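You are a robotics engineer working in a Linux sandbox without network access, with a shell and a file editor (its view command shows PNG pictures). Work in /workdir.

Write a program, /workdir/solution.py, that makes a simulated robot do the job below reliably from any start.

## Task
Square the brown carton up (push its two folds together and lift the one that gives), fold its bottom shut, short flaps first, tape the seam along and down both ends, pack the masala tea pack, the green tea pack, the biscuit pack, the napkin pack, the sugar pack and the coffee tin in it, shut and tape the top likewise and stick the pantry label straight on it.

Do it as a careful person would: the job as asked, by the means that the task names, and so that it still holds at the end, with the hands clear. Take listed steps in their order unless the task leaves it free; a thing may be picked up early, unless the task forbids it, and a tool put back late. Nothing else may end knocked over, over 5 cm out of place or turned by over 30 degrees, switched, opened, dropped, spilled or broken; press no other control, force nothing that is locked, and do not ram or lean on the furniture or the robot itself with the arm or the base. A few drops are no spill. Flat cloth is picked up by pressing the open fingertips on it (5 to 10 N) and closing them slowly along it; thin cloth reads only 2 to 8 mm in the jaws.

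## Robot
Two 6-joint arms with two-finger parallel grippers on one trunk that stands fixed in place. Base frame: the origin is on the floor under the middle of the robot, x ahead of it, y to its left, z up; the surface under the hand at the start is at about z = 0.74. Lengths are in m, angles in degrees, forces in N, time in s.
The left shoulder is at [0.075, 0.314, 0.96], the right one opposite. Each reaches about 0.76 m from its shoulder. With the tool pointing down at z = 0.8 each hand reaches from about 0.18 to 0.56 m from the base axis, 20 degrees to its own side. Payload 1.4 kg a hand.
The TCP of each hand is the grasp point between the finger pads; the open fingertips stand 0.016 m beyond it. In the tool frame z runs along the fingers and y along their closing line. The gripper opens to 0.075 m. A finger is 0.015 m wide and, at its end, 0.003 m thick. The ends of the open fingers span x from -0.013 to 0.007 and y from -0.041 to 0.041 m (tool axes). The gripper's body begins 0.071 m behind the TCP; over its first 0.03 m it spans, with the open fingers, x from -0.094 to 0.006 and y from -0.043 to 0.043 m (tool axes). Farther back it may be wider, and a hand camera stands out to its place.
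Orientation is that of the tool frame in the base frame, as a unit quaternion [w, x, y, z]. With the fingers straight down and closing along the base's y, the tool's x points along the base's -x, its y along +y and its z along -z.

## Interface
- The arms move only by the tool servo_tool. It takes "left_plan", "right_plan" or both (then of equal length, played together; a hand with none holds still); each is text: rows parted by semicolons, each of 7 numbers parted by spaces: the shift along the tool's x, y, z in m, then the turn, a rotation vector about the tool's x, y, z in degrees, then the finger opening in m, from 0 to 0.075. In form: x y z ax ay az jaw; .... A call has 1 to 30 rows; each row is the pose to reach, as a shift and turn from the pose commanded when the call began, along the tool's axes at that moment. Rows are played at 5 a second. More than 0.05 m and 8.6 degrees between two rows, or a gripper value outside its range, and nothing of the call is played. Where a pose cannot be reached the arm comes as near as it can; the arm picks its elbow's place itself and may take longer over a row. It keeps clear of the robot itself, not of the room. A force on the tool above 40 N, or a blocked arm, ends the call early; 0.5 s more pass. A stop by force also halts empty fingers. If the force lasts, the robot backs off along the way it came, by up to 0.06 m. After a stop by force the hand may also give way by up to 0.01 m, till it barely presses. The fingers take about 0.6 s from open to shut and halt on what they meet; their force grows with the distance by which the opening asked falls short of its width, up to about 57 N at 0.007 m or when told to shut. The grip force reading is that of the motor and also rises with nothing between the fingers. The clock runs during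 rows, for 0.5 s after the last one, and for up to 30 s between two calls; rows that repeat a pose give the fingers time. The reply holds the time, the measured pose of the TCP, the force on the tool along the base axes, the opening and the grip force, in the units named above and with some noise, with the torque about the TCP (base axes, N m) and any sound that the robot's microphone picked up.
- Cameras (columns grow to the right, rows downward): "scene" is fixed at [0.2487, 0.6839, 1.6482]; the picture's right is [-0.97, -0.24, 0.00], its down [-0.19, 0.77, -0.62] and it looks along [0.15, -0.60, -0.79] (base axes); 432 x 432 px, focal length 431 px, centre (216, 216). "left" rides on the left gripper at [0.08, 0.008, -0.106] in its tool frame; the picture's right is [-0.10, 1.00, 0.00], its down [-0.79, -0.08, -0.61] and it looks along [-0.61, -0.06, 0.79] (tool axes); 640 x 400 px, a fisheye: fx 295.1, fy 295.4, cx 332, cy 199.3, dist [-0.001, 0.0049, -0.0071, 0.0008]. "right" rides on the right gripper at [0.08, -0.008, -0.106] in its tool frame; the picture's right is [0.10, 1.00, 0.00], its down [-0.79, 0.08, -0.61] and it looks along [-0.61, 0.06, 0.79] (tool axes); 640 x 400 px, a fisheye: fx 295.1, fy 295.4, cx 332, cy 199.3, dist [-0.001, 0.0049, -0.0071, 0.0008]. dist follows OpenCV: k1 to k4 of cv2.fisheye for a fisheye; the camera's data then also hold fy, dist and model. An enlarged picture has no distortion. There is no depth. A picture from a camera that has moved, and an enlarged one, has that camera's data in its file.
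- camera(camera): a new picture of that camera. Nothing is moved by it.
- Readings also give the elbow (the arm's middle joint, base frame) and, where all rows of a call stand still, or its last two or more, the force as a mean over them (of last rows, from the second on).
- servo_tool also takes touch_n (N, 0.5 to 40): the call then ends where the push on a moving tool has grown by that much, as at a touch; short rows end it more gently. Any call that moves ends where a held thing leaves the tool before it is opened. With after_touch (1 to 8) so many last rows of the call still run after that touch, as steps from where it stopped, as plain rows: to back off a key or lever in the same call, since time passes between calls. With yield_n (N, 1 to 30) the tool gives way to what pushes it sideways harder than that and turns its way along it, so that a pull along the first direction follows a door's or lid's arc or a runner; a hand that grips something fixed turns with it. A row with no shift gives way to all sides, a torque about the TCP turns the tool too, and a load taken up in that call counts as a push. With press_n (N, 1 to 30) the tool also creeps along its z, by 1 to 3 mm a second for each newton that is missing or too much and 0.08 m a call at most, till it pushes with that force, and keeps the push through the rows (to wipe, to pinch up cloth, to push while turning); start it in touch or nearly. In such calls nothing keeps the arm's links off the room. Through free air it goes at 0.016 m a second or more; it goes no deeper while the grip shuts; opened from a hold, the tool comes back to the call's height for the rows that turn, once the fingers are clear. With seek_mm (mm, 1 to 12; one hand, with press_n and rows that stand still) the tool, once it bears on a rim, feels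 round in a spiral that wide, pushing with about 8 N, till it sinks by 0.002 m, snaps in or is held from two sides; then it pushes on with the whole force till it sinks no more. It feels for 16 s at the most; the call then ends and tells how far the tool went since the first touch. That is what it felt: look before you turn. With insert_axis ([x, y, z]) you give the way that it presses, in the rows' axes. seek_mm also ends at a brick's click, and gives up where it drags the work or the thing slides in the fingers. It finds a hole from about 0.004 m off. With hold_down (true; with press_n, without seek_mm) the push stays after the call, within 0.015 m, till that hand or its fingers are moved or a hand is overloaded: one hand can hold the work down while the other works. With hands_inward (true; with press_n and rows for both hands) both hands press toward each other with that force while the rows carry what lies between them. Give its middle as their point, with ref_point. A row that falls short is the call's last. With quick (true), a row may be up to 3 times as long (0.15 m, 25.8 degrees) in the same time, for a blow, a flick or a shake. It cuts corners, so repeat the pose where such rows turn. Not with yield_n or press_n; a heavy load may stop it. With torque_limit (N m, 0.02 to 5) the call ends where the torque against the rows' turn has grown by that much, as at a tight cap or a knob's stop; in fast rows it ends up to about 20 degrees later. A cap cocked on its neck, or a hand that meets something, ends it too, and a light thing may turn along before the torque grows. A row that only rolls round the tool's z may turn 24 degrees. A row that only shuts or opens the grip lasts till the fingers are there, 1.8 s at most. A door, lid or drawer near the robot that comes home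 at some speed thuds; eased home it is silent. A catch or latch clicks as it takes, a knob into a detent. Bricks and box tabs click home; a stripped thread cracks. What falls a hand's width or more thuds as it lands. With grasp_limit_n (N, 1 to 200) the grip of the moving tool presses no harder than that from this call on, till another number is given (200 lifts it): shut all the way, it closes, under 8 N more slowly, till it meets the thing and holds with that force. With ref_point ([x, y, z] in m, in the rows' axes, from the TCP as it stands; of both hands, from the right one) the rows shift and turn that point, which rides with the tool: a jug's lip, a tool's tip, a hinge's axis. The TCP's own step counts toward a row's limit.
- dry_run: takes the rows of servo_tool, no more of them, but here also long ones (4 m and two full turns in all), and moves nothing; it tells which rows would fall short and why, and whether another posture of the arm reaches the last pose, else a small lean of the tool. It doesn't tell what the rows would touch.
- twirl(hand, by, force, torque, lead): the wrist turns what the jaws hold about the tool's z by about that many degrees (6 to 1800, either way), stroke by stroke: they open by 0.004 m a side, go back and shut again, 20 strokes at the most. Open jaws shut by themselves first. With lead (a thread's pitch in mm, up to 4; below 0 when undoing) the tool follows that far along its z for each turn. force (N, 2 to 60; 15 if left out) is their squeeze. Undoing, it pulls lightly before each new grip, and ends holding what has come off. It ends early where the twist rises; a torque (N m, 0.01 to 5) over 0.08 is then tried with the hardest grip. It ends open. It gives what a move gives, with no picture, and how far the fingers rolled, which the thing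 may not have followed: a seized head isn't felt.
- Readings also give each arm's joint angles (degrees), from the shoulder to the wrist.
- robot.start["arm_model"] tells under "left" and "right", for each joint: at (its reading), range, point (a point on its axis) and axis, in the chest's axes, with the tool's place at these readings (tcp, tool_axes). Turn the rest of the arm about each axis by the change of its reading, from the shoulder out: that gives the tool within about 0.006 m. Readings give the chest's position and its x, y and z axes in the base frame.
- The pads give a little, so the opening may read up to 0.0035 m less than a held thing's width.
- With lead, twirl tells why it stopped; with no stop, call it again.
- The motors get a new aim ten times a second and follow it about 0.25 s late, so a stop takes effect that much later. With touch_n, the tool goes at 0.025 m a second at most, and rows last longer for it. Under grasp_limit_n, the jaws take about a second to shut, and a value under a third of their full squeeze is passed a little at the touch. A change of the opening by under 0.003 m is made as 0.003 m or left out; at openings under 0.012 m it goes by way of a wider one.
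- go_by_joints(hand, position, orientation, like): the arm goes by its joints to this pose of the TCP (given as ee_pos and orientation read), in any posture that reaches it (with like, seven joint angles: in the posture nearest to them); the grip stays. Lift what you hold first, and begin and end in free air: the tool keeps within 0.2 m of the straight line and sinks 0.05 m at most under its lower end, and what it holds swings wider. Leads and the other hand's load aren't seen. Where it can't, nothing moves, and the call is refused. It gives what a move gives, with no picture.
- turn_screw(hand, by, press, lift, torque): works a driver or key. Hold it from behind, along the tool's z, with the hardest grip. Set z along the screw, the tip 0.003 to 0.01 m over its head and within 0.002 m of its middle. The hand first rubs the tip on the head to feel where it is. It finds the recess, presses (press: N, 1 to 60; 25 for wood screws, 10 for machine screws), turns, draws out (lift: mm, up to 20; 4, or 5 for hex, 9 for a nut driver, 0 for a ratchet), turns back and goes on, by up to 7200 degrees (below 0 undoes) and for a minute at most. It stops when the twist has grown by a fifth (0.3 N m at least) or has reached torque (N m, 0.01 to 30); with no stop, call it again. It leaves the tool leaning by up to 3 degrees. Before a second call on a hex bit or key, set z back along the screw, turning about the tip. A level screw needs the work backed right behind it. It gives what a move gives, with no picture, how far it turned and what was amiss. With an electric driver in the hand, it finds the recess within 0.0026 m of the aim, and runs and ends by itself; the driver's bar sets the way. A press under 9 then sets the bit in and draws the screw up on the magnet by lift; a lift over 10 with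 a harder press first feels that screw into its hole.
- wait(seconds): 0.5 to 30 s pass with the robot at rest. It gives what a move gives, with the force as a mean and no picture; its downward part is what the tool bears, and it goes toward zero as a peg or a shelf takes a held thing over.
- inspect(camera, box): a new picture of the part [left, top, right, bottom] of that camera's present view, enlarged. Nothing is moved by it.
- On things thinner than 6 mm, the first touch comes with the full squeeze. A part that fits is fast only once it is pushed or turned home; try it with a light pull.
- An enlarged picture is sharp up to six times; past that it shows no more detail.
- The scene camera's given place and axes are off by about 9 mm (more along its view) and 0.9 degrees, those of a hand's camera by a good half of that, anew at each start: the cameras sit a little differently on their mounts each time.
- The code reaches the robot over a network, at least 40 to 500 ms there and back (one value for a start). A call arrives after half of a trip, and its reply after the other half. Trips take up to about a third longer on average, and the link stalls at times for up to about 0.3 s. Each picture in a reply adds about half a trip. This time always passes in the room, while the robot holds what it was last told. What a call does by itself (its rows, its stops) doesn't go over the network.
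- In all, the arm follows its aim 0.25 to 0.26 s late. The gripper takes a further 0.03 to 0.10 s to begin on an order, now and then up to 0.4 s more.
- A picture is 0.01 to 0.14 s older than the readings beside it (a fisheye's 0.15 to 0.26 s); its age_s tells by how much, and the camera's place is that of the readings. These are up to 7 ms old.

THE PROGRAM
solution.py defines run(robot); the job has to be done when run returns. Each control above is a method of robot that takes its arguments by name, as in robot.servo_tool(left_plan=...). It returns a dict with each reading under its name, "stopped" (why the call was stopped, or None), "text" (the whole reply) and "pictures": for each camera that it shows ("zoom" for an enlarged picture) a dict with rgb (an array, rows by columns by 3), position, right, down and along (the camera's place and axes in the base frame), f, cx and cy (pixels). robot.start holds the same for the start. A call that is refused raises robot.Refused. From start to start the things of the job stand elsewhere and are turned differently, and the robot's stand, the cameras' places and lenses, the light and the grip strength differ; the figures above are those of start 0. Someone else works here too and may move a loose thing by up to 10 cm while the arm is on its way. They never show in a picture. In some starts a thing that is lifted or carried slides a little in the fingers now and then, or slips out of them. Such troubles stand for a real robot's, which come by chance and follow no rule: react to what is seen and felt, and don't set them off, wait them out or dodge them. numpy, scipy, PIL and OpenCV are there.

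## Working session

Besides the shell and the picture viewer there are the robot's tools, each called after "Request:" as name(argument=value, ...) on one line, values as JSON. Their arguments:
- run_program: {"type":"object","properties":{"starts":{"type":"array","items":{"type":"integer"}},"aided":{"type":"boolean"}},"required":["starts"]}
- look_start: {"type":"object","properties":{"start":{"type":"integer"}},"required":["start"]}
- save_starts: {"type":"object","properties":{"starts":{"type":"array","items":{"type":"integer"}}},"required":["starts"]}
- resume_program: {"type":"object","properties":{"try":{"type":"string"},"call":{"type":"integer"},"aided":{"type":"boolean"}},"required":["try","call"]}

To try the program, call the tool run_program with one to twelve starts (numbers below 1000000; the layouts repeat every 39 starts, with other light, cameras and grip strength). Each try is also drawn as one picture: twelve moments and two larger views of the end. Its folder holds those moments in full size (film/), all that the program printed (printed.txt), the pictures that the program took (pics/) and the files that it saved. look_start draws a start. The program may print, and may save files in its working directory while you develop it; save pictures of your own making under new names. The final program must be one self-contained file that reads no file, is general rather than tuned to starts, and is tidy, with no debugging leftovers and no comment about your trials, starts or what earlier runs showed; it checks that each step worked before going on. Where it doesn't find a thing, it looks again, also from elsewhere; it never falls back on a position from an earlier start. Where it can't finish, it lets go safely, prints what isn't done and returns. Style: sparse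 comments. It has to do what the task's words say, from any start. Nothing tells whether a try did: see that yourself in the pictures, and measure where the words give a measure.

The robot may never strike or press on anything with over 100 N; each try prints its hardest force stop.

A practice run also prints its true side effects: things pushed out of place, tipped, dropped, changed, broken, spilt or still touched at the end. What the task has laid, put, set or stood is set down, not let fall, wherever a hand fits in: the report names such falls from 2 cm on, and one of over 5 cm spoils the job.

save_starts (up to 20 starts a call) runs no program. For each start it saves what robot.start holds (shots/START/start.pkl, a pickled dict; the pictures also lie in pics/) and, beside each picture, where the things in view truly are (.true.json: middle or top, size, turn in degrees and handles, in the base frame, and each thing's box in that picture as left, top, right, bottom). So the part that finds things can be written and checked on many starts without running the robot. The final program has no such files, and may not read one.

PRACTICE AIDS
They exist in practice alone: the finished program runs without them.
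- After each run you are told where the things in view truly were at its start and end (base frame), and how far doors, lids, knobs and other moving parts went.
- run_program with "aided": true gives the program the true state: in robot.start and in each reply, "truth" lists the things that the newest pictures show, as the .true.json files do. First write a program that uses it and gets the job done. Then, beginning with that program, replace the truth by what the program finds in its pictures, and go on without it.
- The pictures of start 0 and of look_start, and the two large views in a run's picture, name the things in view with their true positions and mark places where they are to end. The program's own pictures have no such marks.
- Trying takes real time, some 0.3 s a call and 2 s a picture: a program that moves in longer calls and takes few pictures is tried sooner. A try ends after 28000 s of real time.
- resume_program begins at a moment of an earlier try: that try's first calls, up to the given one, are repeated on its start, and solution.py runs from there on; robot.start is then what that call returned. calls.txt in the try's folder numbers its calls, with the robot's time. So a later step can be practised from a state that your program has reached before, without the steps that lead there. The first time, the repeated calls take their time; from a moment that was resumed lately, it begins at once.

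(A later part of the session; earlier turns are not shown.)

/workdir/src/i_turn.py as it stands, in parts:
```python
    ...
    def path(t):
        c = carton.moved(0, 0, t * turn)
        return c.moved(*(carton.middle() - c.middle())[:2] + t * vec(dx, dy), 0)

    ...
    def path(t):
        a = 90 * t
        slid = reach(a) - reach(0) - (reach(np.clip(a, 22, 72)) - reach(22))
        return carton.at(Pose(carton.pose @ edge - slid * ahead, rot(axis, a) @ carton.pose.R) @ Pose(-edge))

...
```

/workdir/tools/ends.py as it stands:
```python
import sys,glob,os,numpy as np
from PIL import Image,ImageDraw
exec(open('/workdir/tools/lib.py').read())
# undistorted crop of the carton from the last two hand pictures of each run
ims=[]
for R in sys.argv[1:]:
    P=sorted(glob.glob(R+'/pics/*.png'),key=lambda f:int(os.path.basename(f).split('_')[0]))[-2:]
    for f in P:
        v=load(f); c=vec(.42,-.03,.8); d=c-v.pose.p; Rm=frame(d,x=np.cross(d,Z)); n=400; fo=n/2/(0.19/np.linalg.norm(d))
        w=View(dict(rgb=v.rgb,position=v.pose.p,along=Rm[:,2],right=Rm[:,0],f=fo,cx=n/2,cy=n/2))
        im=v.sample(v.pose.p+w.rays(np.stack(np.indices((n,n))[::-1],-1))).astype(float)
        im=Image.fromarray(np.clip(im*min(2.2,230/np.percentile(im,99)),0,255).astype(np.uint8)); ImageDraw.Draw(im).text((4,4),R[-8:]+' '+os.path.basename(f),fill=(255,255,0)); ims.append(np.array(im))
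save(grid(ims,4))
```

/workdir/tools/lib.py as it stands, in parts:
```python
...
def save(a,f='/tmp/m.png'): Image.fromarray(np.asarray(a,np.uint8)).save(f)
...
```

Request:
run_program(starts=[443,444,445,446,447,448,449,450])

```text
start 443: the program ran to its end; ended at 2293 s after 1052 calls; force stops 0; side effects: none; picture: runs/125_start443/film.png
truly, at the start (base frame, m): brown carton middle [0.431, -0.153, 0.742], turned -90.0 degrees; masala tea pack middle [0.431, 0.099, 0.76], turned -131.0 degrees; brown carton inside top [0.387, -0.153, 0.828], turned -90.0 degrees; green tea pack middle [0.251, 0.258, 0.76], turned -149.0 degrees; biscuit pack middle [0.354, 0.212, 0.755], turned 80.0 degrees; napkin pack middle [0.561, 0.27, 0.753], turned 152.0 degrees; sugar pack middle [0.61, 0.129, 0.757], turned 112.0 degrees; coffee tin middle [0.458, 0.271, 0.76], turned 141.0 degrees; pantry label middle [0.653, -0.341, 0.815], turned -76.0 degrees; brown carton left bottom flap middle [0.341, -0.112, 0.749], turned to 0.0 degrees (shut 90.0, open 0.0); brown carton front bottom flap middle [0.337, -0.153, 0.742], turned to 0.0 degrees (shut 90.0, open 0.0); brown carton left wall middle [0.431, -0.113, 0.749], turned to 2.0 degrees (shut 90.0, open 0.0); brown carton back bottom flap middle [0.336, -0.322, 0.752], turned to 0.0 degrees (shut 90.0, open 0.0); brown carton left top flap middle [0.521, -0.114, 0.749], turned to 0.0 degrees (shut 90.0, open 0.0); brown carton back wall middle [0.43, -0.323, 0.752], turned to 178.0 degrees (shut 90.0, open 0.0); brown carton front top flap middle [0.525, -0.154, 0.742], turned to 0.0 degrees (shut 90.0, open 0.0)
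truly, at the end (base frame, m): brown carton middle [0.457, -0.023, 0.792], turned -85.0 degrees; pantry label middle [0.415, -0.032, 0.845], turned 5.0 degrees; red tape gun middle [0.477, -0.557, 0.769], turned -2.0 degrees; cover plate middle [0.453, 0.695, 0.753], turned -90.0 degrees; brown carton right wall middle [0.38, -0.156, 0.792], turned to 90.1 degrees (shut 90.0, open 0.0); brown carton right top flap middle [0.377, -0.113, 0.839], turned to 89.9 degrees (shut 90.0, open 0.0); brown carton left wall middle [0.36, 0.097, 0.792], turned to 90.1 degrees (shut 90.0, open 0.0); brown carton right bottom flap middle [0.377, -0.113, 0.745], turned to 89.7 degrees (shut 90.0, open 0.0); brown carton left top flap middle [0.363, 0.054, 0.839], turned to 89.9 degrees (shut 90.0, open 0.0)
truly, parts that move: brown carton left bottom flap turns from 90 (shut) to 0 (open) degrees: 0 at the start, 0 to 149.5 on the way, 89.7 at the end; brown carton front bottom flap turns from 90 (shut) to 0 (open) degrees: 0 at the start, 0 to 90.3 on the way, 90 at the end; brown carton left wall turns from 90 (shut) to 0 (open) degrees: 2 at the start, 2 to 104.8 on the way, 90.1 at the end; brown carton back bottom flap turns from 90 (shut) to 0 (open) degrees: 0 at the start, -14.9 to 90.3 on the way, 90 at the end; brown carton left top flap turns from 90 (shut) to 0 (open) degrees: 0 at the start, 0 to 122.2 on the way, 89.9 at the end; brown carton back wall turns from 90 (shut) to 0 (open) degrees: 178 at the start, 45 to 178 on the way, 89.9 at the end; brown carton front top flap turns from 90 (shut) to 0 (open) degrees: 0 at the start, 0 to 90.3 on the way, 90.2 at the end; brown carton right bottom flap turns from 90 (shut) to 0 (open) degrees: -0 at the start, -0 to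 145.3 on the way, 89.7 at the end
The carton is packed, taped and labelled.

start 444: the program ran to its end; ended at 2388 s after 1059 calls; force stops 0; side effects: none; picture: runs/125_start444/film.png
truly, at the start (base frame, m): brown carton middle [0.36, 0.033, 0.742], turned -81.0 degrees; masala tea pack middle [0.467, 0.22, 0.76], turned 15.0 degrees; brown carton inside top [0.316, 0.026, 0.828], turned -81.0 degrees; green tea pack middle [0.282, 0.297, 0.76], turned -121.0 degrees; biscuit pack middle [0.562, 0.074, 0.755], turned -89.0 degrees; napkin pack middle [0.374, 0.374, 0.753], turned -96.0 degrees; sugar pack middle [0.589, 0.287, 0.757], turned 135.0 degrees; coffee tin middle [0.477, 0.315, 0.76], turned -147.0 degrees; pantry label middle [0.633, -0.195, 0.815], turned -90.0 degrees; brown carton front bottom flap middle [0.268, 0.018, 0.742], turned to 0.0 degrees (shut 90.0, open 0.0); brown carton left bottom flap middle [0.265, 0.058, 0.749], turned to 0.0 degrees (shut 90.0, open 0.0); brown carton back bottom flap middle [0.294, -0.15, 0.752], turned to 0.0 degrees (shut 90.0, open 0.0); brown carton left wall middle [0.354, 0.072, 0.749], turned to 2.0 degrees (shut 90.0, open 0.0); brown carton back wall middle [0.387, -0.135, 0.752], turned to 178.0 degrees (shut 90.0, open 0.0); brown carton front top flap middle [0.453, 0.047, 0.742], turned to 0.0 degrees (shut 90.0, open 0.0); brown carton left top flap middle [0.443, 0.086, 0.749], turned to 0.0 degrees (shut 90.0, open 0.0)
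truly, at the end (base frame, m): brown carton middle [0.443, -0.028, 0.792], turned -87.0 degrees; pantry label middle [0.397, -0.04, 0.845], turned 5.0 degrees; red tape gun middle [0.408, -0.402, 0.769], turned 9.0 degrees; brown carton right wall middle [0.363, -0.16, 0.792], turned to 89.7 degrees (shut 90.0, open 0.0); brown carton right top flap middle [0.361, -0.117, 0.839], turned to 89.9 degrees (shut 90.0, open 0.0); brown carton left wall middle [0.349, 0.093, 0.792], turned to 89.7 degrees (shut 90.0, open 0.0); brown carton right bottom flap middle [0.361, -0.117, 0.745], turned to 89.7 degrees (shut 90.0, open 0.0); brown carton left top flap middle [0.352, 0.05, 0.839], turned to 89.9 degrees (shut 90.0, open 0.0)
truly, parts that move: brown carton front bottom flap turns from 90 (shut) to 0 (open) degrees: 0 at the start, -2.1 to 90.3 on the way, 90 at the end; brown carton left bottom flap turns from 90 (shut) to 0 (open) degrees: 0 at the start, 0 to 148.4 on the way, 89.7 at the end; brown carton back bottom flap turns from 90 (shut) to 0 (open) degrees: 0 at the start, -13.1 to 90.3 on the way, 90 at the end; brown carton left wall turns from 90 (shut) to 0 (open) degrees: 2 at the start, 2 to 135 on the way, 89.7 at the end; brown carton back wall turns from 90 (shut) to 0 (open) degrees: 178 at the start, 45 to 178 on the way, 90.3 at the end; brown carton front top flap turns from 90 (shut) to 0 (open) degrees: 0 at the start, 0 to 90.3 on the way, 90.2 at the end; brown carton left top flap turns from 90 (shut) to 0 (open) degrees: 0 at the start, -1.2 to 123.7 on the way, 89.9 at the end; brown carton back top flap turns from 90 (shut) to 0 (open) degrees: 0 at the start, -9.6 to 90.3 on the way, 90 at the end
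The carton is packed, taped and labelled.

start 445: the program ran to its end; ended at 1711 s after 797 calls; force stops 0; side effects: biscuit pack was let fall 3 cm into its place; picture: runs/125_start445/film.png
truly, at the start (base frame, m): brown carton middle [0.441, -0.103, 0.742], turned -68.0 degrees; masala tea pack middle [0.487, 0.119, 0.76], turned 18.0 degrees; brown carton inside top [0.399, -0.12, 0.828], turned -68.0 degrees; green tea pack middle [0.468, 0.336, 0.76], turned -132.0 degrees; biscuit pack middle [0.639, -0.062, 0.755], turned 135.0 degrees; napkin pack middle [0.35, 0.173, 0.753], turned -71.0 degrees; sugar pack middle [0.611, 0.214, 0.757], turned 65.0 degrees; coffee tin middle [0.612, 0.074, 0.76], turned -30.0 degrees; pantry label middle [0.71, -0.305, 0.815], turned -93.0 degrees; brown carton left bottom flap middle [0.342, -0.101, 0.749], turned to 0.0 degrees (shut 90.0, open 0.0); brown carton front bottom flap middle [0.354, -0.139, 0.742], turned to 0.0 degrees (shut 90.0, open 0.0); brown carton left wall middle [0.425, -0.066, 0.749], turned to 2.0 degrees (shut 90.0, open 0.0); brown carton left top flap middle [0.508, -0.032, 0.749], turned to 0.0 degrees (shut 90.0, open 0.0); brown carton back bottom flap middle [0.419, -0.296, 0.752], turned to 0.0 degrees (shut 90.0, open 0.0); brown carton front top flap middle [0.527, -0.068, 0.742], turned to 0.0 degrees (shut 90.0, open 0.0); brown carton back wall middle [0.505, -0.26, 0.752], turned to 178.0 degrees (shut 90.0, open 0.0)
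truly, at the end (base frame, m): brown carton middle [0.28, -0.107, 0.792], turned 89.0 degrees; masala tea pack middle [0.426, -0.188, 0.767], turned 89.0 degrees; brown carton inside top [0.367, -0.108, 0.748], turned 89.0 degrees; biscuit pack middle [0.478, 0.133, 0.76], turned -63.0 degrees; napkin pack middle [0.346, 0.209, 0.753], turned -1.0 degrees; sugar pack middle [0.611, 0.214, 0.757], turned 65.0 degrees; coffee tin middle [0.612, 0.074, 0.76], turned -30.0 degrees; pantry label middle [0.71, -0.305, 0.815], turned -93.0 degrees; brown carton left top flap middle [0.365, -0.233, 0.882], turned to 0.8 degrees (shut 90.0, open 0.0); red tape gun middle [0.478, -0.562, 0.769], turned 37.0 degrees; brown carton left wall middle [0.365, -0.234, 0.792], turned to 89.1 degrees (shut 90.0, open 0.0); brown carton front top flap middle [0.279, -0.107, 0.886], turned to -1.5 degrees (shut 90.0, open 0.0); brown carton left bottom flap middle [0.365, -0.19, 0.746], turned to 89.8 degrees (shut 90.0, open 0.0); parts board middle [0.343, 0.75, 0.757], turned -90.0 degrees; brown carton back top flap middle [0.454, -0.106, 0.886], turned to -0.4 degrees (shut 90.0, open 0.0); cover plate middle [0.503, 0.745, 0.753], turned -90.0 degrees
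truly, parts that move: brown carton left bottom flap turns from 90 (shut) to 0 (open) degrees: 0 at the start, 0 to 150.4 on the way, 89.8 at the end; brown carton front bottom flap turns from 90 (shut) to 0 (open) degrees: 0 at the start, 0 to 90.3 on the way, 90.1 at the end; brown carton left wall turns from 90 (shut) to 0 (open) degrees: 2 at the start, 2 to 135 on the way, 89.1 at the end; brown carton left top flap turns from 90 (shut) to 0 (open) degrees: 0 at the start, 0 to 3.8 on the way, 0.8 at the end; brown carton back bottom flap turns from 90 (shut) to 0 (open) degrees: 0 at the start, -12.9 to 90.3 on the way, 90 at the end; brown carton front top flap turns from 90 (shut) to 0 (open) degrees: 0 at the start, -1.6 to 2.7 on the way, -1.5 at the end; brown carton back wall turns from 90 (shut) to 0 (open) degrees: 178 at the start, 45 to 178 on the way, 90.9 at the end; brown carton back top flap turns from 90 (shut) to 0 (open) degrees: 0 at the start, -8.6 to 4.3 on the way, -0.4 at the end
Trying again to pack the goods: the biscuit pack is out of reach.
Trying again to pack the goods: the biscuit pack is out of reach.
Stopped: the biscuit pack is out of reach. Not done: pack the goods, fold the short top flaps, fold the long top flaps, tape the top from one end, turn the carton round again, tape the top from the other end, put the tape gun back, stick the label on, take the hands away.

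start 446: the program ran to its end; ended at 2248 s after 1013 calls; force stops 0; side effects: none; picture: runs/125_start446/film.png
truly, at the start (base frame, m): brown carton middle [0.483, -0.12, 0.742], turned -90.0 degrees; masala tea pack middle [0.335, 0.069, 0.76], turned -130.0 degrees; brown carton inside top [0.438, -0.12, 0.828], turned -90.0 degrees; green tea pack middle [0.342, 0.235, 0.76], turned 76.0 degrees; biscuit pack middle [0.671, 0.259, 0.755], turned 13.0 degrees; napkin pack middle [0.525, 0.204, 0.753], turned 17.0 degrees; sugar pack middle [0.645, 0.032, 0.757], turned 2.0 degrees; coffee tin middle [0.717, 0.179, 0.76], turned 111.0 degrees; pantry label middle [0.733, -0.345, 0.815], turned -90.0 degrees; brown carton left bottom flap middle [0.393, -0.08, 0.749], turned to 0.0 degrees (shut 90.0, open 0.0); brown carton front bottom flap middle [0.389, -0.12, 0.742], turned to 0.0 degrees (shut 90.0, open 0.0); brown carton back bottom flap middle [0.389, -0.29, 0.752], turned to 0.0 degrees (shut 90.0, open 0.0); brown carton left wall middle [0.483, -0.08, 0.749], turned to 2.0 degrees (shut 90.0, open 0.0); fuse carrier middle [0.393, 0.7, 0.765], turned 180.0 degrees; brown carton right bottom flap middle [0.393, -0.33, 0.745], turned to -0.0 degrees (shut 90.0, open 0.0); parts board middle [0.393, 0.7, 0.757], turned -90.0 degrees
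truly, at the end (base frame, m): brown carton middle [0.496, -0.025, 0.792], turned -87.0 degrees; pantry label middle [0.444, -0.038, 0.845], turned 3.0 degrees; red tape gun middle [0.502, -0.553, 0.769], turned 9.0 degrees; fuse carrier middle [0.393, 0.7, 0.765], turned 180.0 degrees; parts board middle [0.393, 0.7, 0.757], turned -90.0 degrees; brown carton right wall middle [0.416, -0.158, 0.792], turned to 88.5 degrees (shut 90.0, open 0.0); brown carton right top flap middle [0.413, -0.115, 0.839], turned to 89.9 degrees (shut 90.0, open 0.0); cover plate middle [0.553, 0.695, 0.753], turned -90.0 degrees; brown carton left wall middle [0.403, 0.095, 0.792], turned to 88.5 degrees (shut 90.0, open 0.0); brown carton right bottom flap middle [0.413, -0.115, 0.745], turned to 89.7 degrees (shut 90.0, open 0.0); brown carton left top flap middle [0.406, 0.052, 0.839], turned to 89.9 degrees (shut 90.0, open 0.0)
truly, parts that move: brown carton left bottom flap turns from 90 (shut) to 0 (open) degrees: 0 at the start, 0 to 149 on the way, 89.7 at the end; brown carton front bottom flap turns from 90 (shut) to 0 (open) degrees: 0 at the start, -0.4 to 90.3 on the way, 90 at the end; brown carton back bottom flap turns from 90 (shut) to 0 (open) degrees: 0 at the start, -13.1 to 90.3 on the way, 90 at the end; brown carton left wall turns from 90 (shut) to 0 (open) degrees: 2 at the start, 2 to 104.6 on the way, 88.5 at the end; brown carton right bottom flap turns from 90 (shut) to 0 (open) degrees: -0 at the start, -0 to 148.9 on the way, 89.7 at the end; brown carton right wall turns from 90 (shut) to 0 (open) degrees: 2 at the start, 2 to 135 on the way, 88.5 at the end; brown carton back wall turns from 90 (shut) to 0 (open) degrees: 178 at the start, 45 to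 178 on the way, 91.5 at the end; brown carton back top flap turns from 90 (shut) to 0 (open) degrees: 0 at the start, -8 to 90.3 on the way, 89.9 at the end
The carton is packed, taped and labelled.

start 447: the program ran to its end; ended at 2196 s after 987 calls; force stops 1, the hardest at 40 N; side effects: none; picture: runs/125_start447/film.png
truly, at the start (base frame, m): brown carton middle [0.341, -0.059, 0.742], turned -81.0 degrees; masala tea pack middle [0.209, 0.14, 0.76], turned 151.0 degrees; brown carton inside top [0.297, -0.065, 0.828], turned -81.0 degrees; green tea pack middle [0.517, 0.365, 0.76], turned 35.0 degrees; biscuit pack middle [0.452, 0.156, 0.755], turned -87.0 degrees; napkin pack middle [0.355, 0.223, 0.753], turned -99.0 degrees; sugar pack middle [0.528, 0.186, 0.757], turned 99.0 degrees; coffee tin middle [0.407, 0.392, 0.76], turned -115.0 degrees; pantry label middle [0.567, -0.218, 0.815], turned -118.0 degrees; brown carton left bottom flap middle [0.246, -0.033, 0.749], turned to 0.0 degrees (shut 90.0, open 0.0); brown carton front bottom flap middle [0.249, -0.073, 0.742], turned to 0.0 degrees (shut 90.0, open 0.0); brown carton left wall middle [0.335, -0.019, 0.749], turned to 2.0 degrees (shut 90.0, open 0.0); brown carton left top flap middle [0.424, -0.005, 0.749], turned to 0.0 degrees (shut 90.0, open 0.0); brown carton back bottom flap middle [0.274, -0.241, 0.752], turned to 0.0 degrees (shut 90.0, open 0.0); brown carton front top flap middle [0.434, -0.044, 0.742], turned to 0.0 degrees (shut 90.0, open 0.0); brown carton back wall middle [0.367, -0.226, 0.752], turned to 178.0 degrees (shut 90.0, open 0.0)
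truly, at the end (base frame, m): brown carton middle [0.451, -0.009, 0.792], turned -86.0 degrees; pantry label middle [0.338, -0.045, 0.845], turned 2.0 degrees; red tape gun middle [0.356, -0.438, 0.769], turned 6.0 degrees; brown carton right wall middle [0.373, -0.143, 0.792], turned to 89.0 degrees (shut 90.0, open 0.0); brown carton right top flap middle [0.37, -0.1, 0.839], turned to 89.8 degrees (shut 90.0, open 0.0); brown carton left wall middle [0.355, 0.11, 0.792], turned to 89.0 degrees (shut 90.0, open 0.0); label feeder middle [0.59, -0.229, 0.777], turned -119.0 degrees; brown carton left top flap middle [0.359, 0.067, 0.839], turned to 89.8 degrees (shut 90.0, open 0.0); brown carton right bottom flap middle [0.37, -0.1, 0.745], turned to 89.7 degrees (shut 90.0, open 0.0)
truly, parts that move: brown carton left bottom flap turns from 90 (shut) to 0 (open) degrees: 0 at the start, 0 to 150.2 on the way, 89.7 at the end; brown carton front bottom flap turns from 90 (shut) to 0 (open) degrees: 0 at the start, -0.5 to 90.3 on the way, 90 at the end; brown carton left wall turns from 90 (shut) to 0 (open) degrees: 2 at the start, 2 to 135 on the way, 89 at the end; brown carton left top flap turns from 90 (shut) to 0 (open) degrees: 0 at the start, 0 to 123 on the way, 89.8 at the end; brown carton back bottom flap turns from 90 (shut) to 0 (open) degrees: 0 at the start, -15.2 to 90.3 on the way, 90 at the end; brown carton front top flap turns from 90 (shut) to 0 (open) degrees: 0 at the start, 0 to 90.3 on the way, 90.1 at the end; brown carton back wall turns from 90 (shut) to 0 (open) degrees: 178 at the start, 45 to 178 on the way, 91 at the end; brown carton back top flap turns from 90 (shut) to 0 (open) degrees: 0 at the start, -10.7 to 90.3 on the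 way, 90.1 at the end
The carton is packed, taped and labelled.

start 448: the program ran to its end; ended at 2337 s after 1051 calls; force stops 0; side effects: none; picture: runs/125_start448/film.png
truly, at the start (base frame, m): brown carton middle [0.369, -0.124, 0.742], turned -88.0 degrees; masala tea pack middle [0.332, 0.241, 0.76], turned -105.0 degrees; brown carton inside top [0.325, -0.126, 0.828], turned -88.0 degrees; green tea pack middle [0.205, 0.211, 0.76], turned -16.0 degrees; biscuit pack middle [0.291, 0.079, 0.755], turned 152.0 degrees; napkin pack middle [0.551, 0.063, 0.753], turned -97.0 degrees; sugar pack middle [0.462, 0.149, 0.757], turned 17.0 degrees; coffee tin middle [0.442, 0.229, 0.76], turned 106.0 degrees; pantry label middle [0.709, -0.295, 0.815], turned -112.0 degrees; brown carton left wall middle [0.368, -0.084, 0.749], turned to 2.0 degrees (shut 90.0, open 0.0); brown carton back wall middle [0.376, -0.294, 0.752], turned to 178.0 degrees (shut 90.0, open 0.0); brown carton front bottom flap middle [0.276, -0.128, 0.742], turned to 0.0 degrees (shut 90.0, open 0.0); brown carton left bottom flap middle [0.278, -0.087, 0.749], turned to 0.0 degrees (shut 90.0, open 0.0); brown carton back bottom flap middle [0.282, -0.297, 0.752], turned to 0.0 degrees (shut 90.0, open 0.0); brown carton front top flap middle [0.463, -0.121, 0.742], turned to 0.0 degrees (shut 90.0, open 0.0); brown carton left top flap middle [0.458, -0.081, 0.749], turned to 0.0 degrees (shut 90.0, open 0.0)
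truly, at the end (base frame, m): brown carton middle [0.455, -0.012, 0.792], turned -84.0 degrees; pantry label middle [0.413, -0.035, 0.845], turned 7.0 degrees; red tape gun middle [0.32, -0.528, 0.769], turned 10.0 degrees; parts board middle [0.243, 0.7, 0.757], turned -90.0 degrees; cover plate middle [0.403, 0.695, 0.753], turned -90.0 degrees; brown carton right wall middle [0.382, -0.148, 0.792], turned to 89.6 degrees (shut 90.0, open 0.0); brown carton right top flap middle [0.378, -0.105, 0.839], turned to 89.9 degrees (shut 90.0, open 0.0); brown carton left wall middle [0.355, 0.104, 0.792], turned to 89.6 degrees (shut 90.0, open 0.0); brown carton right bottom flap middle [0.378, -0.105, 0.745], turned to 89.7 degrees (shut 90.0, open 0.0); brown carton left top flap middle [0.36, 0.061, 0.839], turned to 89.9 degrees (shut 90.0, open 0.0)
truly, parts that move: brown carton left wall turns from 90 (shut) to 0 (open) degrees: 2 at the start, 2 to 135 on the way, 89.6 at the end; brown carton back wall turns from 90 (shut) to 0 (open) degrees: 178 at the start, 45 to 178 on the way, 90.4 at the end; brown carton front bottom flap turns from 90 (shut) to 0 (open) degrees: 0 at the start, 0 to 90.3 on the way, 90 at the end; brown carton left bottom flap turns from 90 (shut) to 0 (open) degrees: 0 at the start, 0 to 149.5 on the way, 89.7 at the end; brown carton back bottom flap turns from 90 (shut) to 0 (open) degrees: 0 at the start, -12.8 to 90.3 on the way, 90 at the end; brown carton front top flap turns from 90 (shut) to 0 (open) degrees: 0 at the start, -0.1 to 90.3 on the way, 90.2 at the end; brown carton left top flap turns from 90 (shut) to 0 (open) degrees: 0 at the start, 0 to 125 on the way, 89.9 at the end; brown carton back top flap turns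 from 90 (shut) to 0 (open) degrees: 0 at the start, -9.4 to 90.3 on the way, 89.8 at the end
The carton is packed, taped and labelled.

start 449: the program ran to its end; ended at 2332 s after 1089 calls; force stops 0; side effects: none; picture: runs/125_start449/film.png
truly, at the start (base frame, m): masala tea pack middle [0.329, 0.113, 0.76], turned -34.0 degrees; brown carton inside top [0.477, -0.09, 0.828], turned -94.0 degrees; green tea pack middle [0.304, 0.284, 0.76], turned -165.0 degrees; biscuit pack middle [0.434, 0.139, 0.755], turned 107.0 degrees; napkin pack middle [0.422, 0.307, 0.753], turned -117.0 degrees; sugar pack middle [0.611, 0.28, 0.757], turned 7.0 degrees; coffee tin middle [0.57, 0.14, 0.76], turned 84.0 degrees; pantry label middle [0.77, -0.244, 0.815], turned -93.0 degrees; brown carton front bottom flap middle [0.428, -0.087, 0.742], turned to 0.0 degrees (shut 90.0, open 0.0); brown carton left bottom flap middle [0.435, -0.047, 0.749], turned to 0.0 degrees (shut 90.0, open 0.0); brown carton back bottom flap middle [0.415, -0.256, 0.752], turned to 0.0 degrees (shut 90.0, open 0.0); brown carton left wall middle [0.524, -0.053, 0.749], turned to 2.0 degrees (shut 90.0, open 0.0); brown carton back wall middle [0.509, -0.263, 0.752], turned to 178.0 degrees (shut 90.0, open 0.0); brown carton left top flap middle [0.614, -0.06, 0.749], turned to 0.0 degrees (shut 90.0, open 0.0); brown carton front top flap middle [0.615, -0.1, 0.742], turned to 0.0 degrees (shut 90.0, open 0.0); brown carton back top flap middle [0.602, -0.27, 0.752], turned to 0.0 degrees (shut 90.0, open 0.0)
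truly, at the end (base frame, m): brown carton middle [0.458, -0.021, 0.792], turned -83.0 degrees; pantry label middle [0.416, -0.039, 0.845], turned 8.0 degrees; red tape gun middle [0.537, -0.475, 0.769], turned -9.0 degrees; brown carton right wall middle [0.388, -0.158, 0.792], turned to 90.1 degrees (shut 90.0, open 0.0); parts board middle [0.343, 0.75, 0.757], turned -90.0 degrees; brown carton right top flap middle [0.383, -0.115, 0.839], turned to 89.9 degrees (shut 90.0, open 0.0); brown carton left wall middle [0.356, 0.094, 0.792], turned to 90.1 degrees (shut 90.0, open 0.0); cover plate middle [0.503, 0.745, 0.753], turned -90.0 degrees; brown carton left top flap middle [0.362, 0.051, 0.839], turned to 89.9 degrees (shut 90.0, open 0.0)
truly, parts that move: brown carton front bottom flap turns from 90 (shut) to 0 (open) degrees: 0 at the start, -0.5 to 90.3 on the way, 90 at the end; brown carton left bottom flap turns from 90 (shut) to 0 (open) degrees: 0 at the start, 0 to 149.9 on the way, 89.7 at the end; brown carton back bottom flap turns from 90 (shut) to 0 (open) degrees: 0 at the start, -12.3 to 90.3 on the way, 90 at the end; brown carton left wall turns from 90 (shut) to 0 (open) degrees: 2 at the start, 2 to 135 on the way, 90.1 at the end; brown carton back wall turns from 90 (shut) to 0 (open) degrees: 178 at the start, 45 to 178 on the way, 89.9 at the end; brown carton left top flap turns from 90 (shut) to 0 (open) degrees: 0 at the start, 0 to 121.7 on the way, 89.9 at the end; brown carton front top flap turns from 90 (shut) to 0 (open) degrees: 0 at the start, -0.4 to 90.3 on the way, 90.2 at the end; brown carton back top flap turns from 90 (shut) to 0 (open) degrees: 0 at the start, -10.7 to 90.3 on the way, 89.9 at the end
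The carton is packed, taped and labelled.

start 450: the program ran to its end; ended at 2527 s after 1073 calls; force stops 0; side effects: none; picture: runs/125_start450/film.png
truly, at the start (base frame, m): brown carton middle [0.457, -0.212, 0.742], turned -92.0 degrees; masala tea pack middle [0.457, 0.15, 0.76], turned 36.0 degrees; brown carton inside top [0.413, -0.211, 0.828], turned -92.0 degrees; green tea pack middle [0.484, 0.031, 0.76], turned 11.0 degrees; biscuit pack middle [0.349, 0.233, 0.755], turned 85.0 degrees; napkin pack middle [0.491, 0.259, 0.753], turned 49.0 degrees; sugar pack middle [0.696, -0.09, 0.757], turned -169.0 degrees; coffee tin middle [0.589, 0.049, 0.76], turned -126.0 degrees; pantry label middle [0.701, -0.411, 0.815], turned -73.0 degrees; brown carton front bottom flap middle [0.363, -0.209, 0.742], turned to 0.0 degrees (shut 90.0, open 0.0); brown carton left bottom flap middle [0.369, -0.169, 0.749], turned to 0.0 degrees (shut 90.0, open 0.0); brown carton back bottom flap middle [0.358, -0.379, 0.752], turned to 0.0 degrees (shut 90.0, open 0.0); brown carton left wall middle [0.459, -0.172, 0.749], turned to 2.0 degrees (shut 90.0, open 0.0); fuse carrier middle [0.393, 0.65, 0.765], turned 180.0 degrees; brown carton right bottom flap middle [0.36, -0.419, 0.745], turned to -0.0 degrees (shut 90.0, open 0.0); brown carton back wall middle [0.451, -0.382, 0.752], turned to 178.0 degrees (shut 90.0, open 0.0)
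truly, at the end (base frame, m): brown carton middle [0.514, -0.037, 0.792], turned -87.0 degrees; pantry label middle [0.473, -0.048, 0.845], turned 1.0 degrees; parts board middle [0.393, 0.65, 0.757], turned -90.0 degrees; brown carton right wall middle [0.434, -0.169, 0.792], turned to 89.0 degrees (shut 90.0, open 0.0); brown carton right top flap middle [0.431, -0.126, 0.839], turned to 90.0 degrees (shut 90.0, open 0.0); cover plate middle [0.553, 0.645, 0.753], turned -90.0 degrees; red tape gun middle [0.576, -0.64, 0.769], turned 6.0 degrees; brown carton left wall middle [0.421, 0.084, 0.792], turned to 89.0 degrees (shut 90.0, open 0.0); brown carton right bottom flap middle [0.431, -0.126, 0.745], turned to 89.7 degrees (shut 90.0, open 0.0)
truly, parts that move: brown carton front bottom flap turns from 90 (shut) to 0 (open) degrees: 0 at the start, -0.7 to 90.3 on the way, 90 at the end; brown carton left bottom flap turns from 90 (shut) to 0 (open) degrees: 0 at the start, 0 to 148.5 on the way, 89.7 at the end; brown carton back bottom flap turns from 90 (shut) to 0 (open) degrees: 0 at the start, -14.3 to 90.3 on the way, 90 at the end; brown carton left wall turns from 90 (shut) to 0 (open) degrees: 2 at the start, 2 to 102.7 on the way, 89 at the end; brown carton right bottom flap turns from 90 (shut) to 0 (open) degrees: -0 at the start, -0 to 148.3 on the way, 89.7 at the end; brown carton back wall turns from 90 (shut) to 0 (open) degrees: 178 at the start, 45 to 178 on the way, 91 at the end; brown carton right wall turns from 90 (shut) to 0 (open) degrees: 2 at the start, 2 to 135 on the way, 89 at the end; brown carton right top flap turns from 90 (shut) to 0 (open) degrees: -0 at the start, -0 to 140.6 on the way, 90 at the end
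The carton is packed, taped and labelled.
```

```bash
cd /workdir
python3 tools/ends.py runs/125_start44[3467-9] runs/125_start450; cp /tmp/m.png /tmp/ends.png; sed -n 1,60p src/l_pack.py; awk '$2>1150' runs/125_start445/calls.txt | grep camera | awk '{printf "%s@%s ",$1,$2}'
```

```text
FLOOR, INSIDE = 0.008, 0.085
# Two rows of three; the first two of a row are pushed to the long walls. Each is let down at x, y and slid to the right.
SLOTS = {'masala tea pack': (0.022, -0.074, 0.011), 'green tea pack': (-0.022, -0.074, 0.011), 'biscuit pack': (0, -0.074, 0.011),
         'napkin pack': (0.022, 0.034, 0), 'sugar pack': (-0.022, 0.019, 0), TIN: (-0.003, 0.012, 0)}


def in_carton(carton, x, y, height):
    """A frame over the carton's floor, leaning so that the wrist of a hand on it stays clear of the flaps."""
    lean = 260 * (x + 0.018 * (y > 0))
    return carton.pose @ Pose(vec(x, y, FLOOR + height - carton.depth), rot(Z, -90) @ rot(X, lean))


def lower_into(rig, over, at, dodges):
    """Goes down from one pose to the other, a little aside if something is met. Returns the trim that got it there."""
    trim = rig.settle('left', over)
    for dodge in dodges:
        for t in (0.42, 0.7, 1):
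            rig.move(left=over.toward(at, t).shifted(trim + dodge), speed=0.05)
            if rig.ended or rig.pose('left').p[2] > over.toward(at, t).p[2] + 0.009:
                break
        else:
            rp(rig,f'low {(rig.pose("left").p-at.p).round(3)}')
            return trim + dodge
        snap(rig); rp(rig,f'BLOCKED {t} {(rig.pose("left").p-over.toward(at,t).p).round(3)}')
        rig.move(left=[over.shifted(trim + dodge), over.shifted(trim)], speed=0.08)
    return None


def entry_of(carton, pose):
    """The same pose, raised to where the fingers are between the standing flaps."""
    return Pose([*pose.p[:2], carton.pose.p[2] + 0.05], pose.R)


def push_aside(rig, scene, name):
    """The shut fingertips go down beside a good and push it to its wall. True if they got there."""
    x, y, _ = SLOTS[name]
    (_, width, height), s, across = GOODS[name][1], math.copysign(1, x), scene.carton.pose.R[:, 0]
    y, R = (-0.08, leaned(9 * s, 40)) if y < 0 else (0.008, leaned(0, -1))

    def fingers(x, above):
        return in_carton(scene.carton, s * x, y, height + above) @ Pose(0 * Z, R) @ Pose(-TIP)

    over, end, done = fingers(-0.02, 0.016), fingers(INSIDE - width + 0.003, -0.015), False
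    if rig.cmd['left'].p[2] > scene.carton.pose.p[2] + 0.03:
        rig.travel('left', entry_of(scene.carton, fingers(0, 0)), scene.boxes(), jaw=0.0)
    rig.move(left=[0.0] * 3)
    if rig.width('left') > 0.01:
        rig.move(left=[0.06] * 3 + [entry_of(scene.carton, fingers(0, 0))], speed=0.08)
        return False
    rig.move(left=[over, over], speed=0.08)
    trim = lower_into(rig, over, fingers(-0.02, -0.015), [k * across for k in (0, -0.006 * s, 0.006 * s)])
    if trim is not None:
        rig.move(left=end.shifted(trim), speed=0.04); rp(rig,f'pushed {(rig.pose("left").p-end.p).round(3)} {good_in(rig,scene,name)}')
        done = s * (end.p - rig.pose('left').p) @ across < 0.014
        rig.move(left=fingers(0.015, -0.012).shifted(trim), speed=0.08)
    rig.move(left=[fingers(0, 0.016), entry_of(scene.carton, fingers(0, 0))], speed=0.08)
    return done

576@1164.6 579@1175.0 586@1190.0 587@1190.2 589@1193.3 597@1220.6 598@1220.7 608@1247.5 609@1247.6 617@1271.2 618@1271.3 621@1279.4 635@1305.4 663@1355.6 664@1355.8 667@1362.7 694@1414.1 695@1414.2 698@1423.4 708@1444.3 710@1446.0 712@1448.9 714@1451.9 716@1456.2 718@1457.8 720@1460.7 722@1463.6 725@1471.6 726@1471.7 729@1478.6 737@1503.8 738@1503.9 741@1511.1 743@1514.0 747@1527.8 748@1527.9 756@1555.2 757@1555.4 761@1569.3 769@1602.6 770@1602.7 775@1625.0 776@1625.1 784@1653.6 785@1653.7 794@1688.6 795@1688.7 
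```

View /workdir/runs/125_start445/film.png

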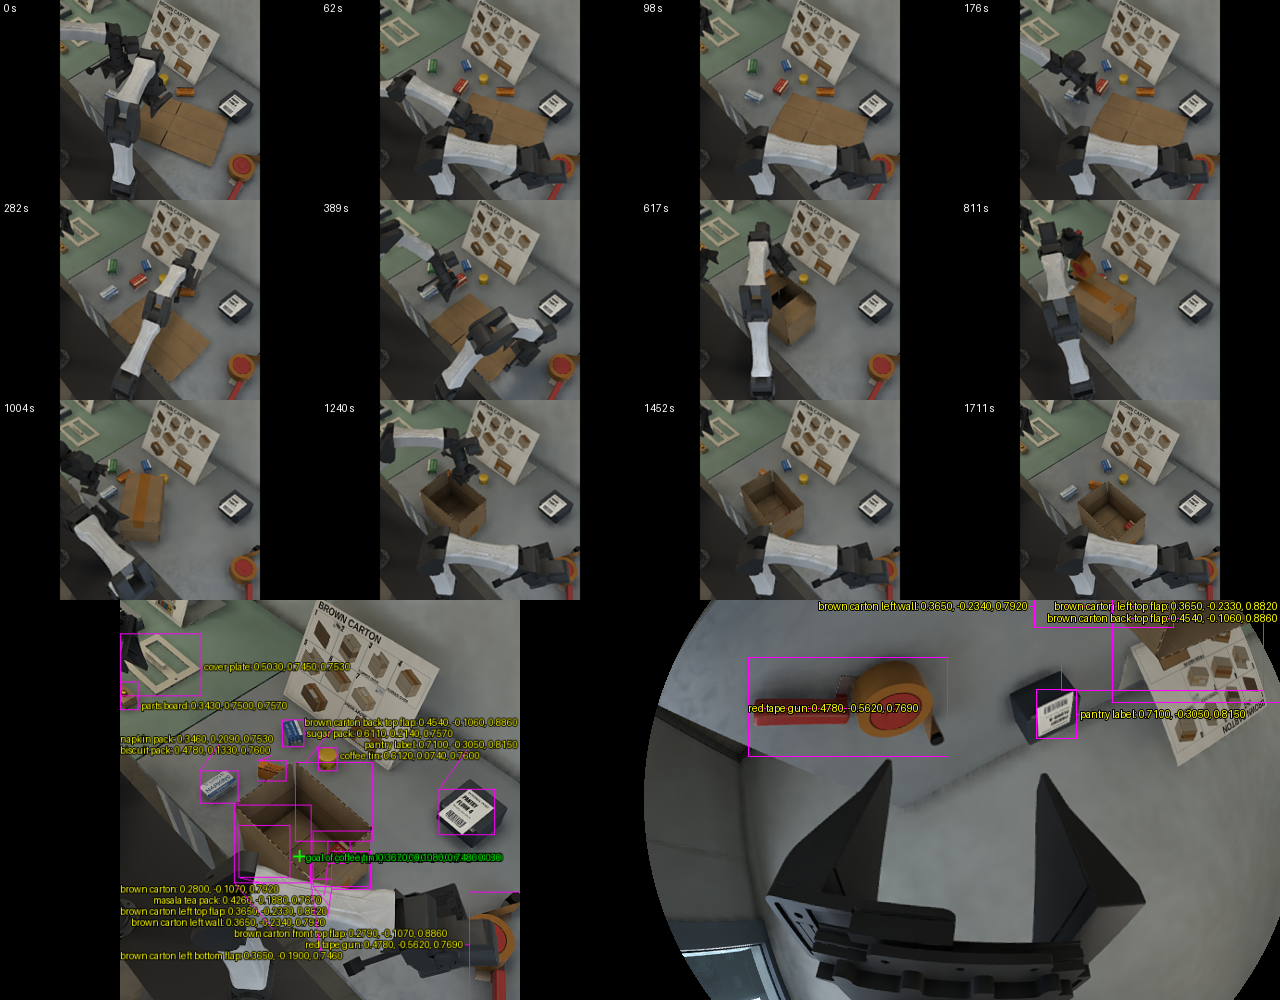

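View /tmp/ends.png

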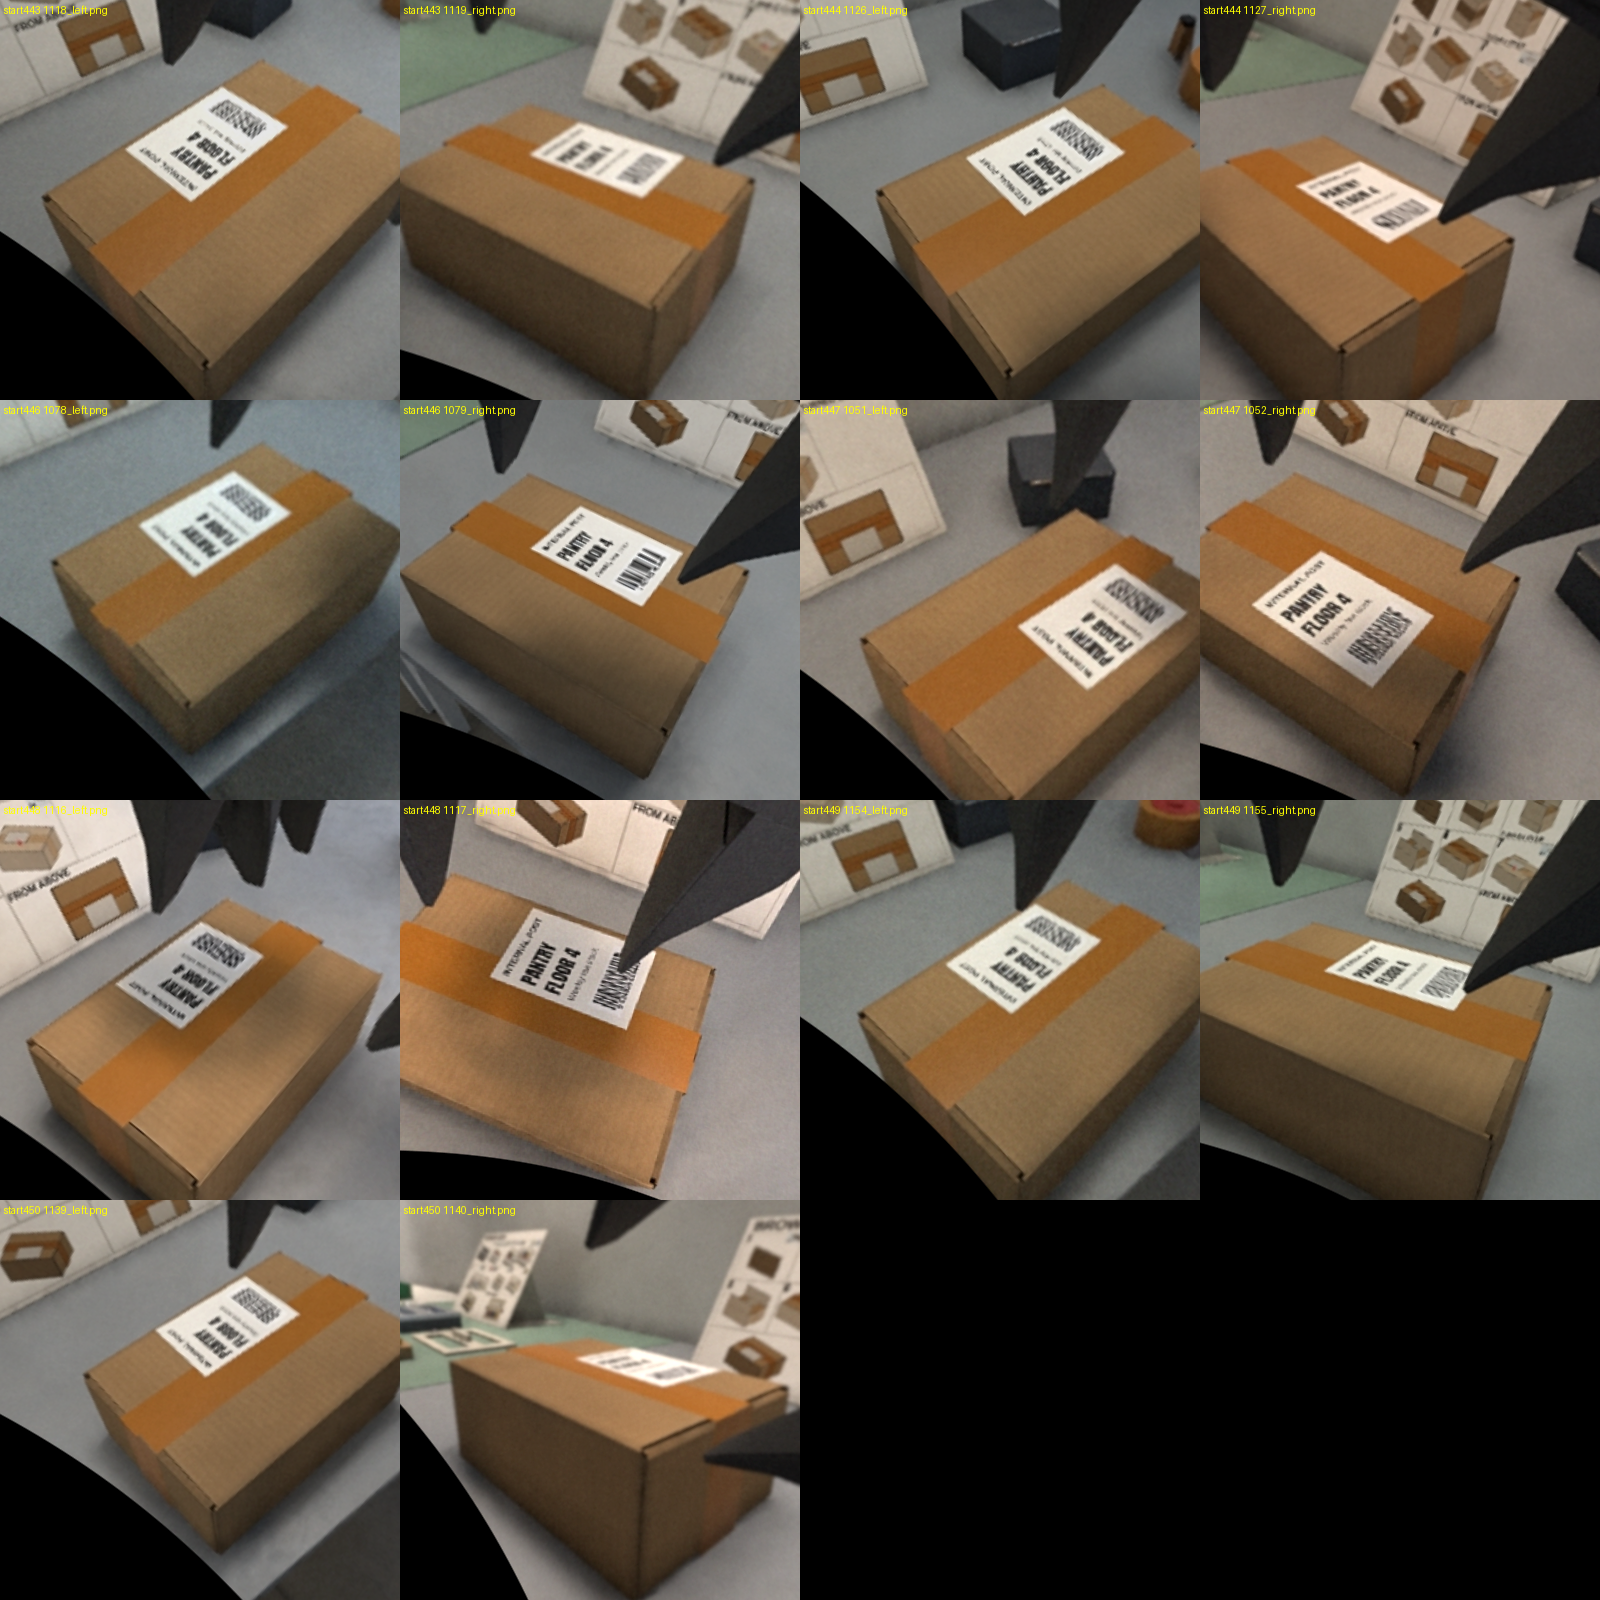

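```bash
cd /workdir; cat > tools/pics.py <<'E'
import sys,glob,os,numpy as np
from PIL import Image,ImageDraw
R=sys.argv[1].rstrip('/')+'/'; want=[int(a) for a in sys.argv[2:]]
cams=[c for c in (l.split() for l in open(R+'calls.txt')) if c[-1] in('camera','inspect')]
P=sorted(glob.glob(R+'pics/*.png'),key=lambda f:int(os.path.basename(f).split('_')[0])); P=[p for p in P if not os.path.basename(p).startswith('000')]
ims=[]
for c,p in zip(cams,P):
    if int(c[0]) in want:
        a=np.array(Image.open(p).convert('RGB')).astype(float); im=Image.fromarray(np.clip(a*min(2,235/np.percentile(a,99)),0,255).astype(np.uint8)).crop((80,0,560,400)).resize((400,333))
        ImageDraw.Draw(im).text((4,4),f'c{c[0]} t{c[1]} {os.path.basename(p)}',fill=(255,255,0)); ims.append(np.array(im))
ims+=[0*ims[0]]*(-len(ims)%4)
Image.fromarray(np.vstack([np.hstack(ims[k:k+4]) for k in range(0,len(ims),4)])).save('/tmp/m.png')
E
python3 tools/pics.py runs/125_start445 667 694 698 708 710 712 714 729 741 743 761 769; sed -n '696,745p' runs/125_start445/calls.txt | awk '{printf "%s@%s%s ",$1,$2,($4=="camera"?"C":"")}'
```

```text
696@1417.6 697@1423.3 698@1423.4C 699@1425.2 700@1426.4 701@1430.2 702@1431.6 703@1433.8 704@1435.5 705@1437.3 706@1440.1 707@1444.3 708@1444.3C 709@1446.0 710@1446.0C 711@1448.8 712@1448.9C 713@1451.7 714@1451.9C 715@1456.1 716@1456.2C 717@1457.8 718@1457.8C 719@1460.7 720@1460.7C 721@1463.5 722@1463.6C 723@1467.5 724@1471.5 725@1471.6C 726@1471.7C 727@1475.9 728@1478.5 729@1478.6C 730@1481.4 731@1485.6 732@1487.2 733@1490.2 734@1491.7 735@1496.5 736@1503.7 737@1503.8C 738@1503.9C 739@1507.2 740@1511.1 741@1511.1C 742@1514.0 743@1514.0C 744@1521.5 745@1525.5 
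```

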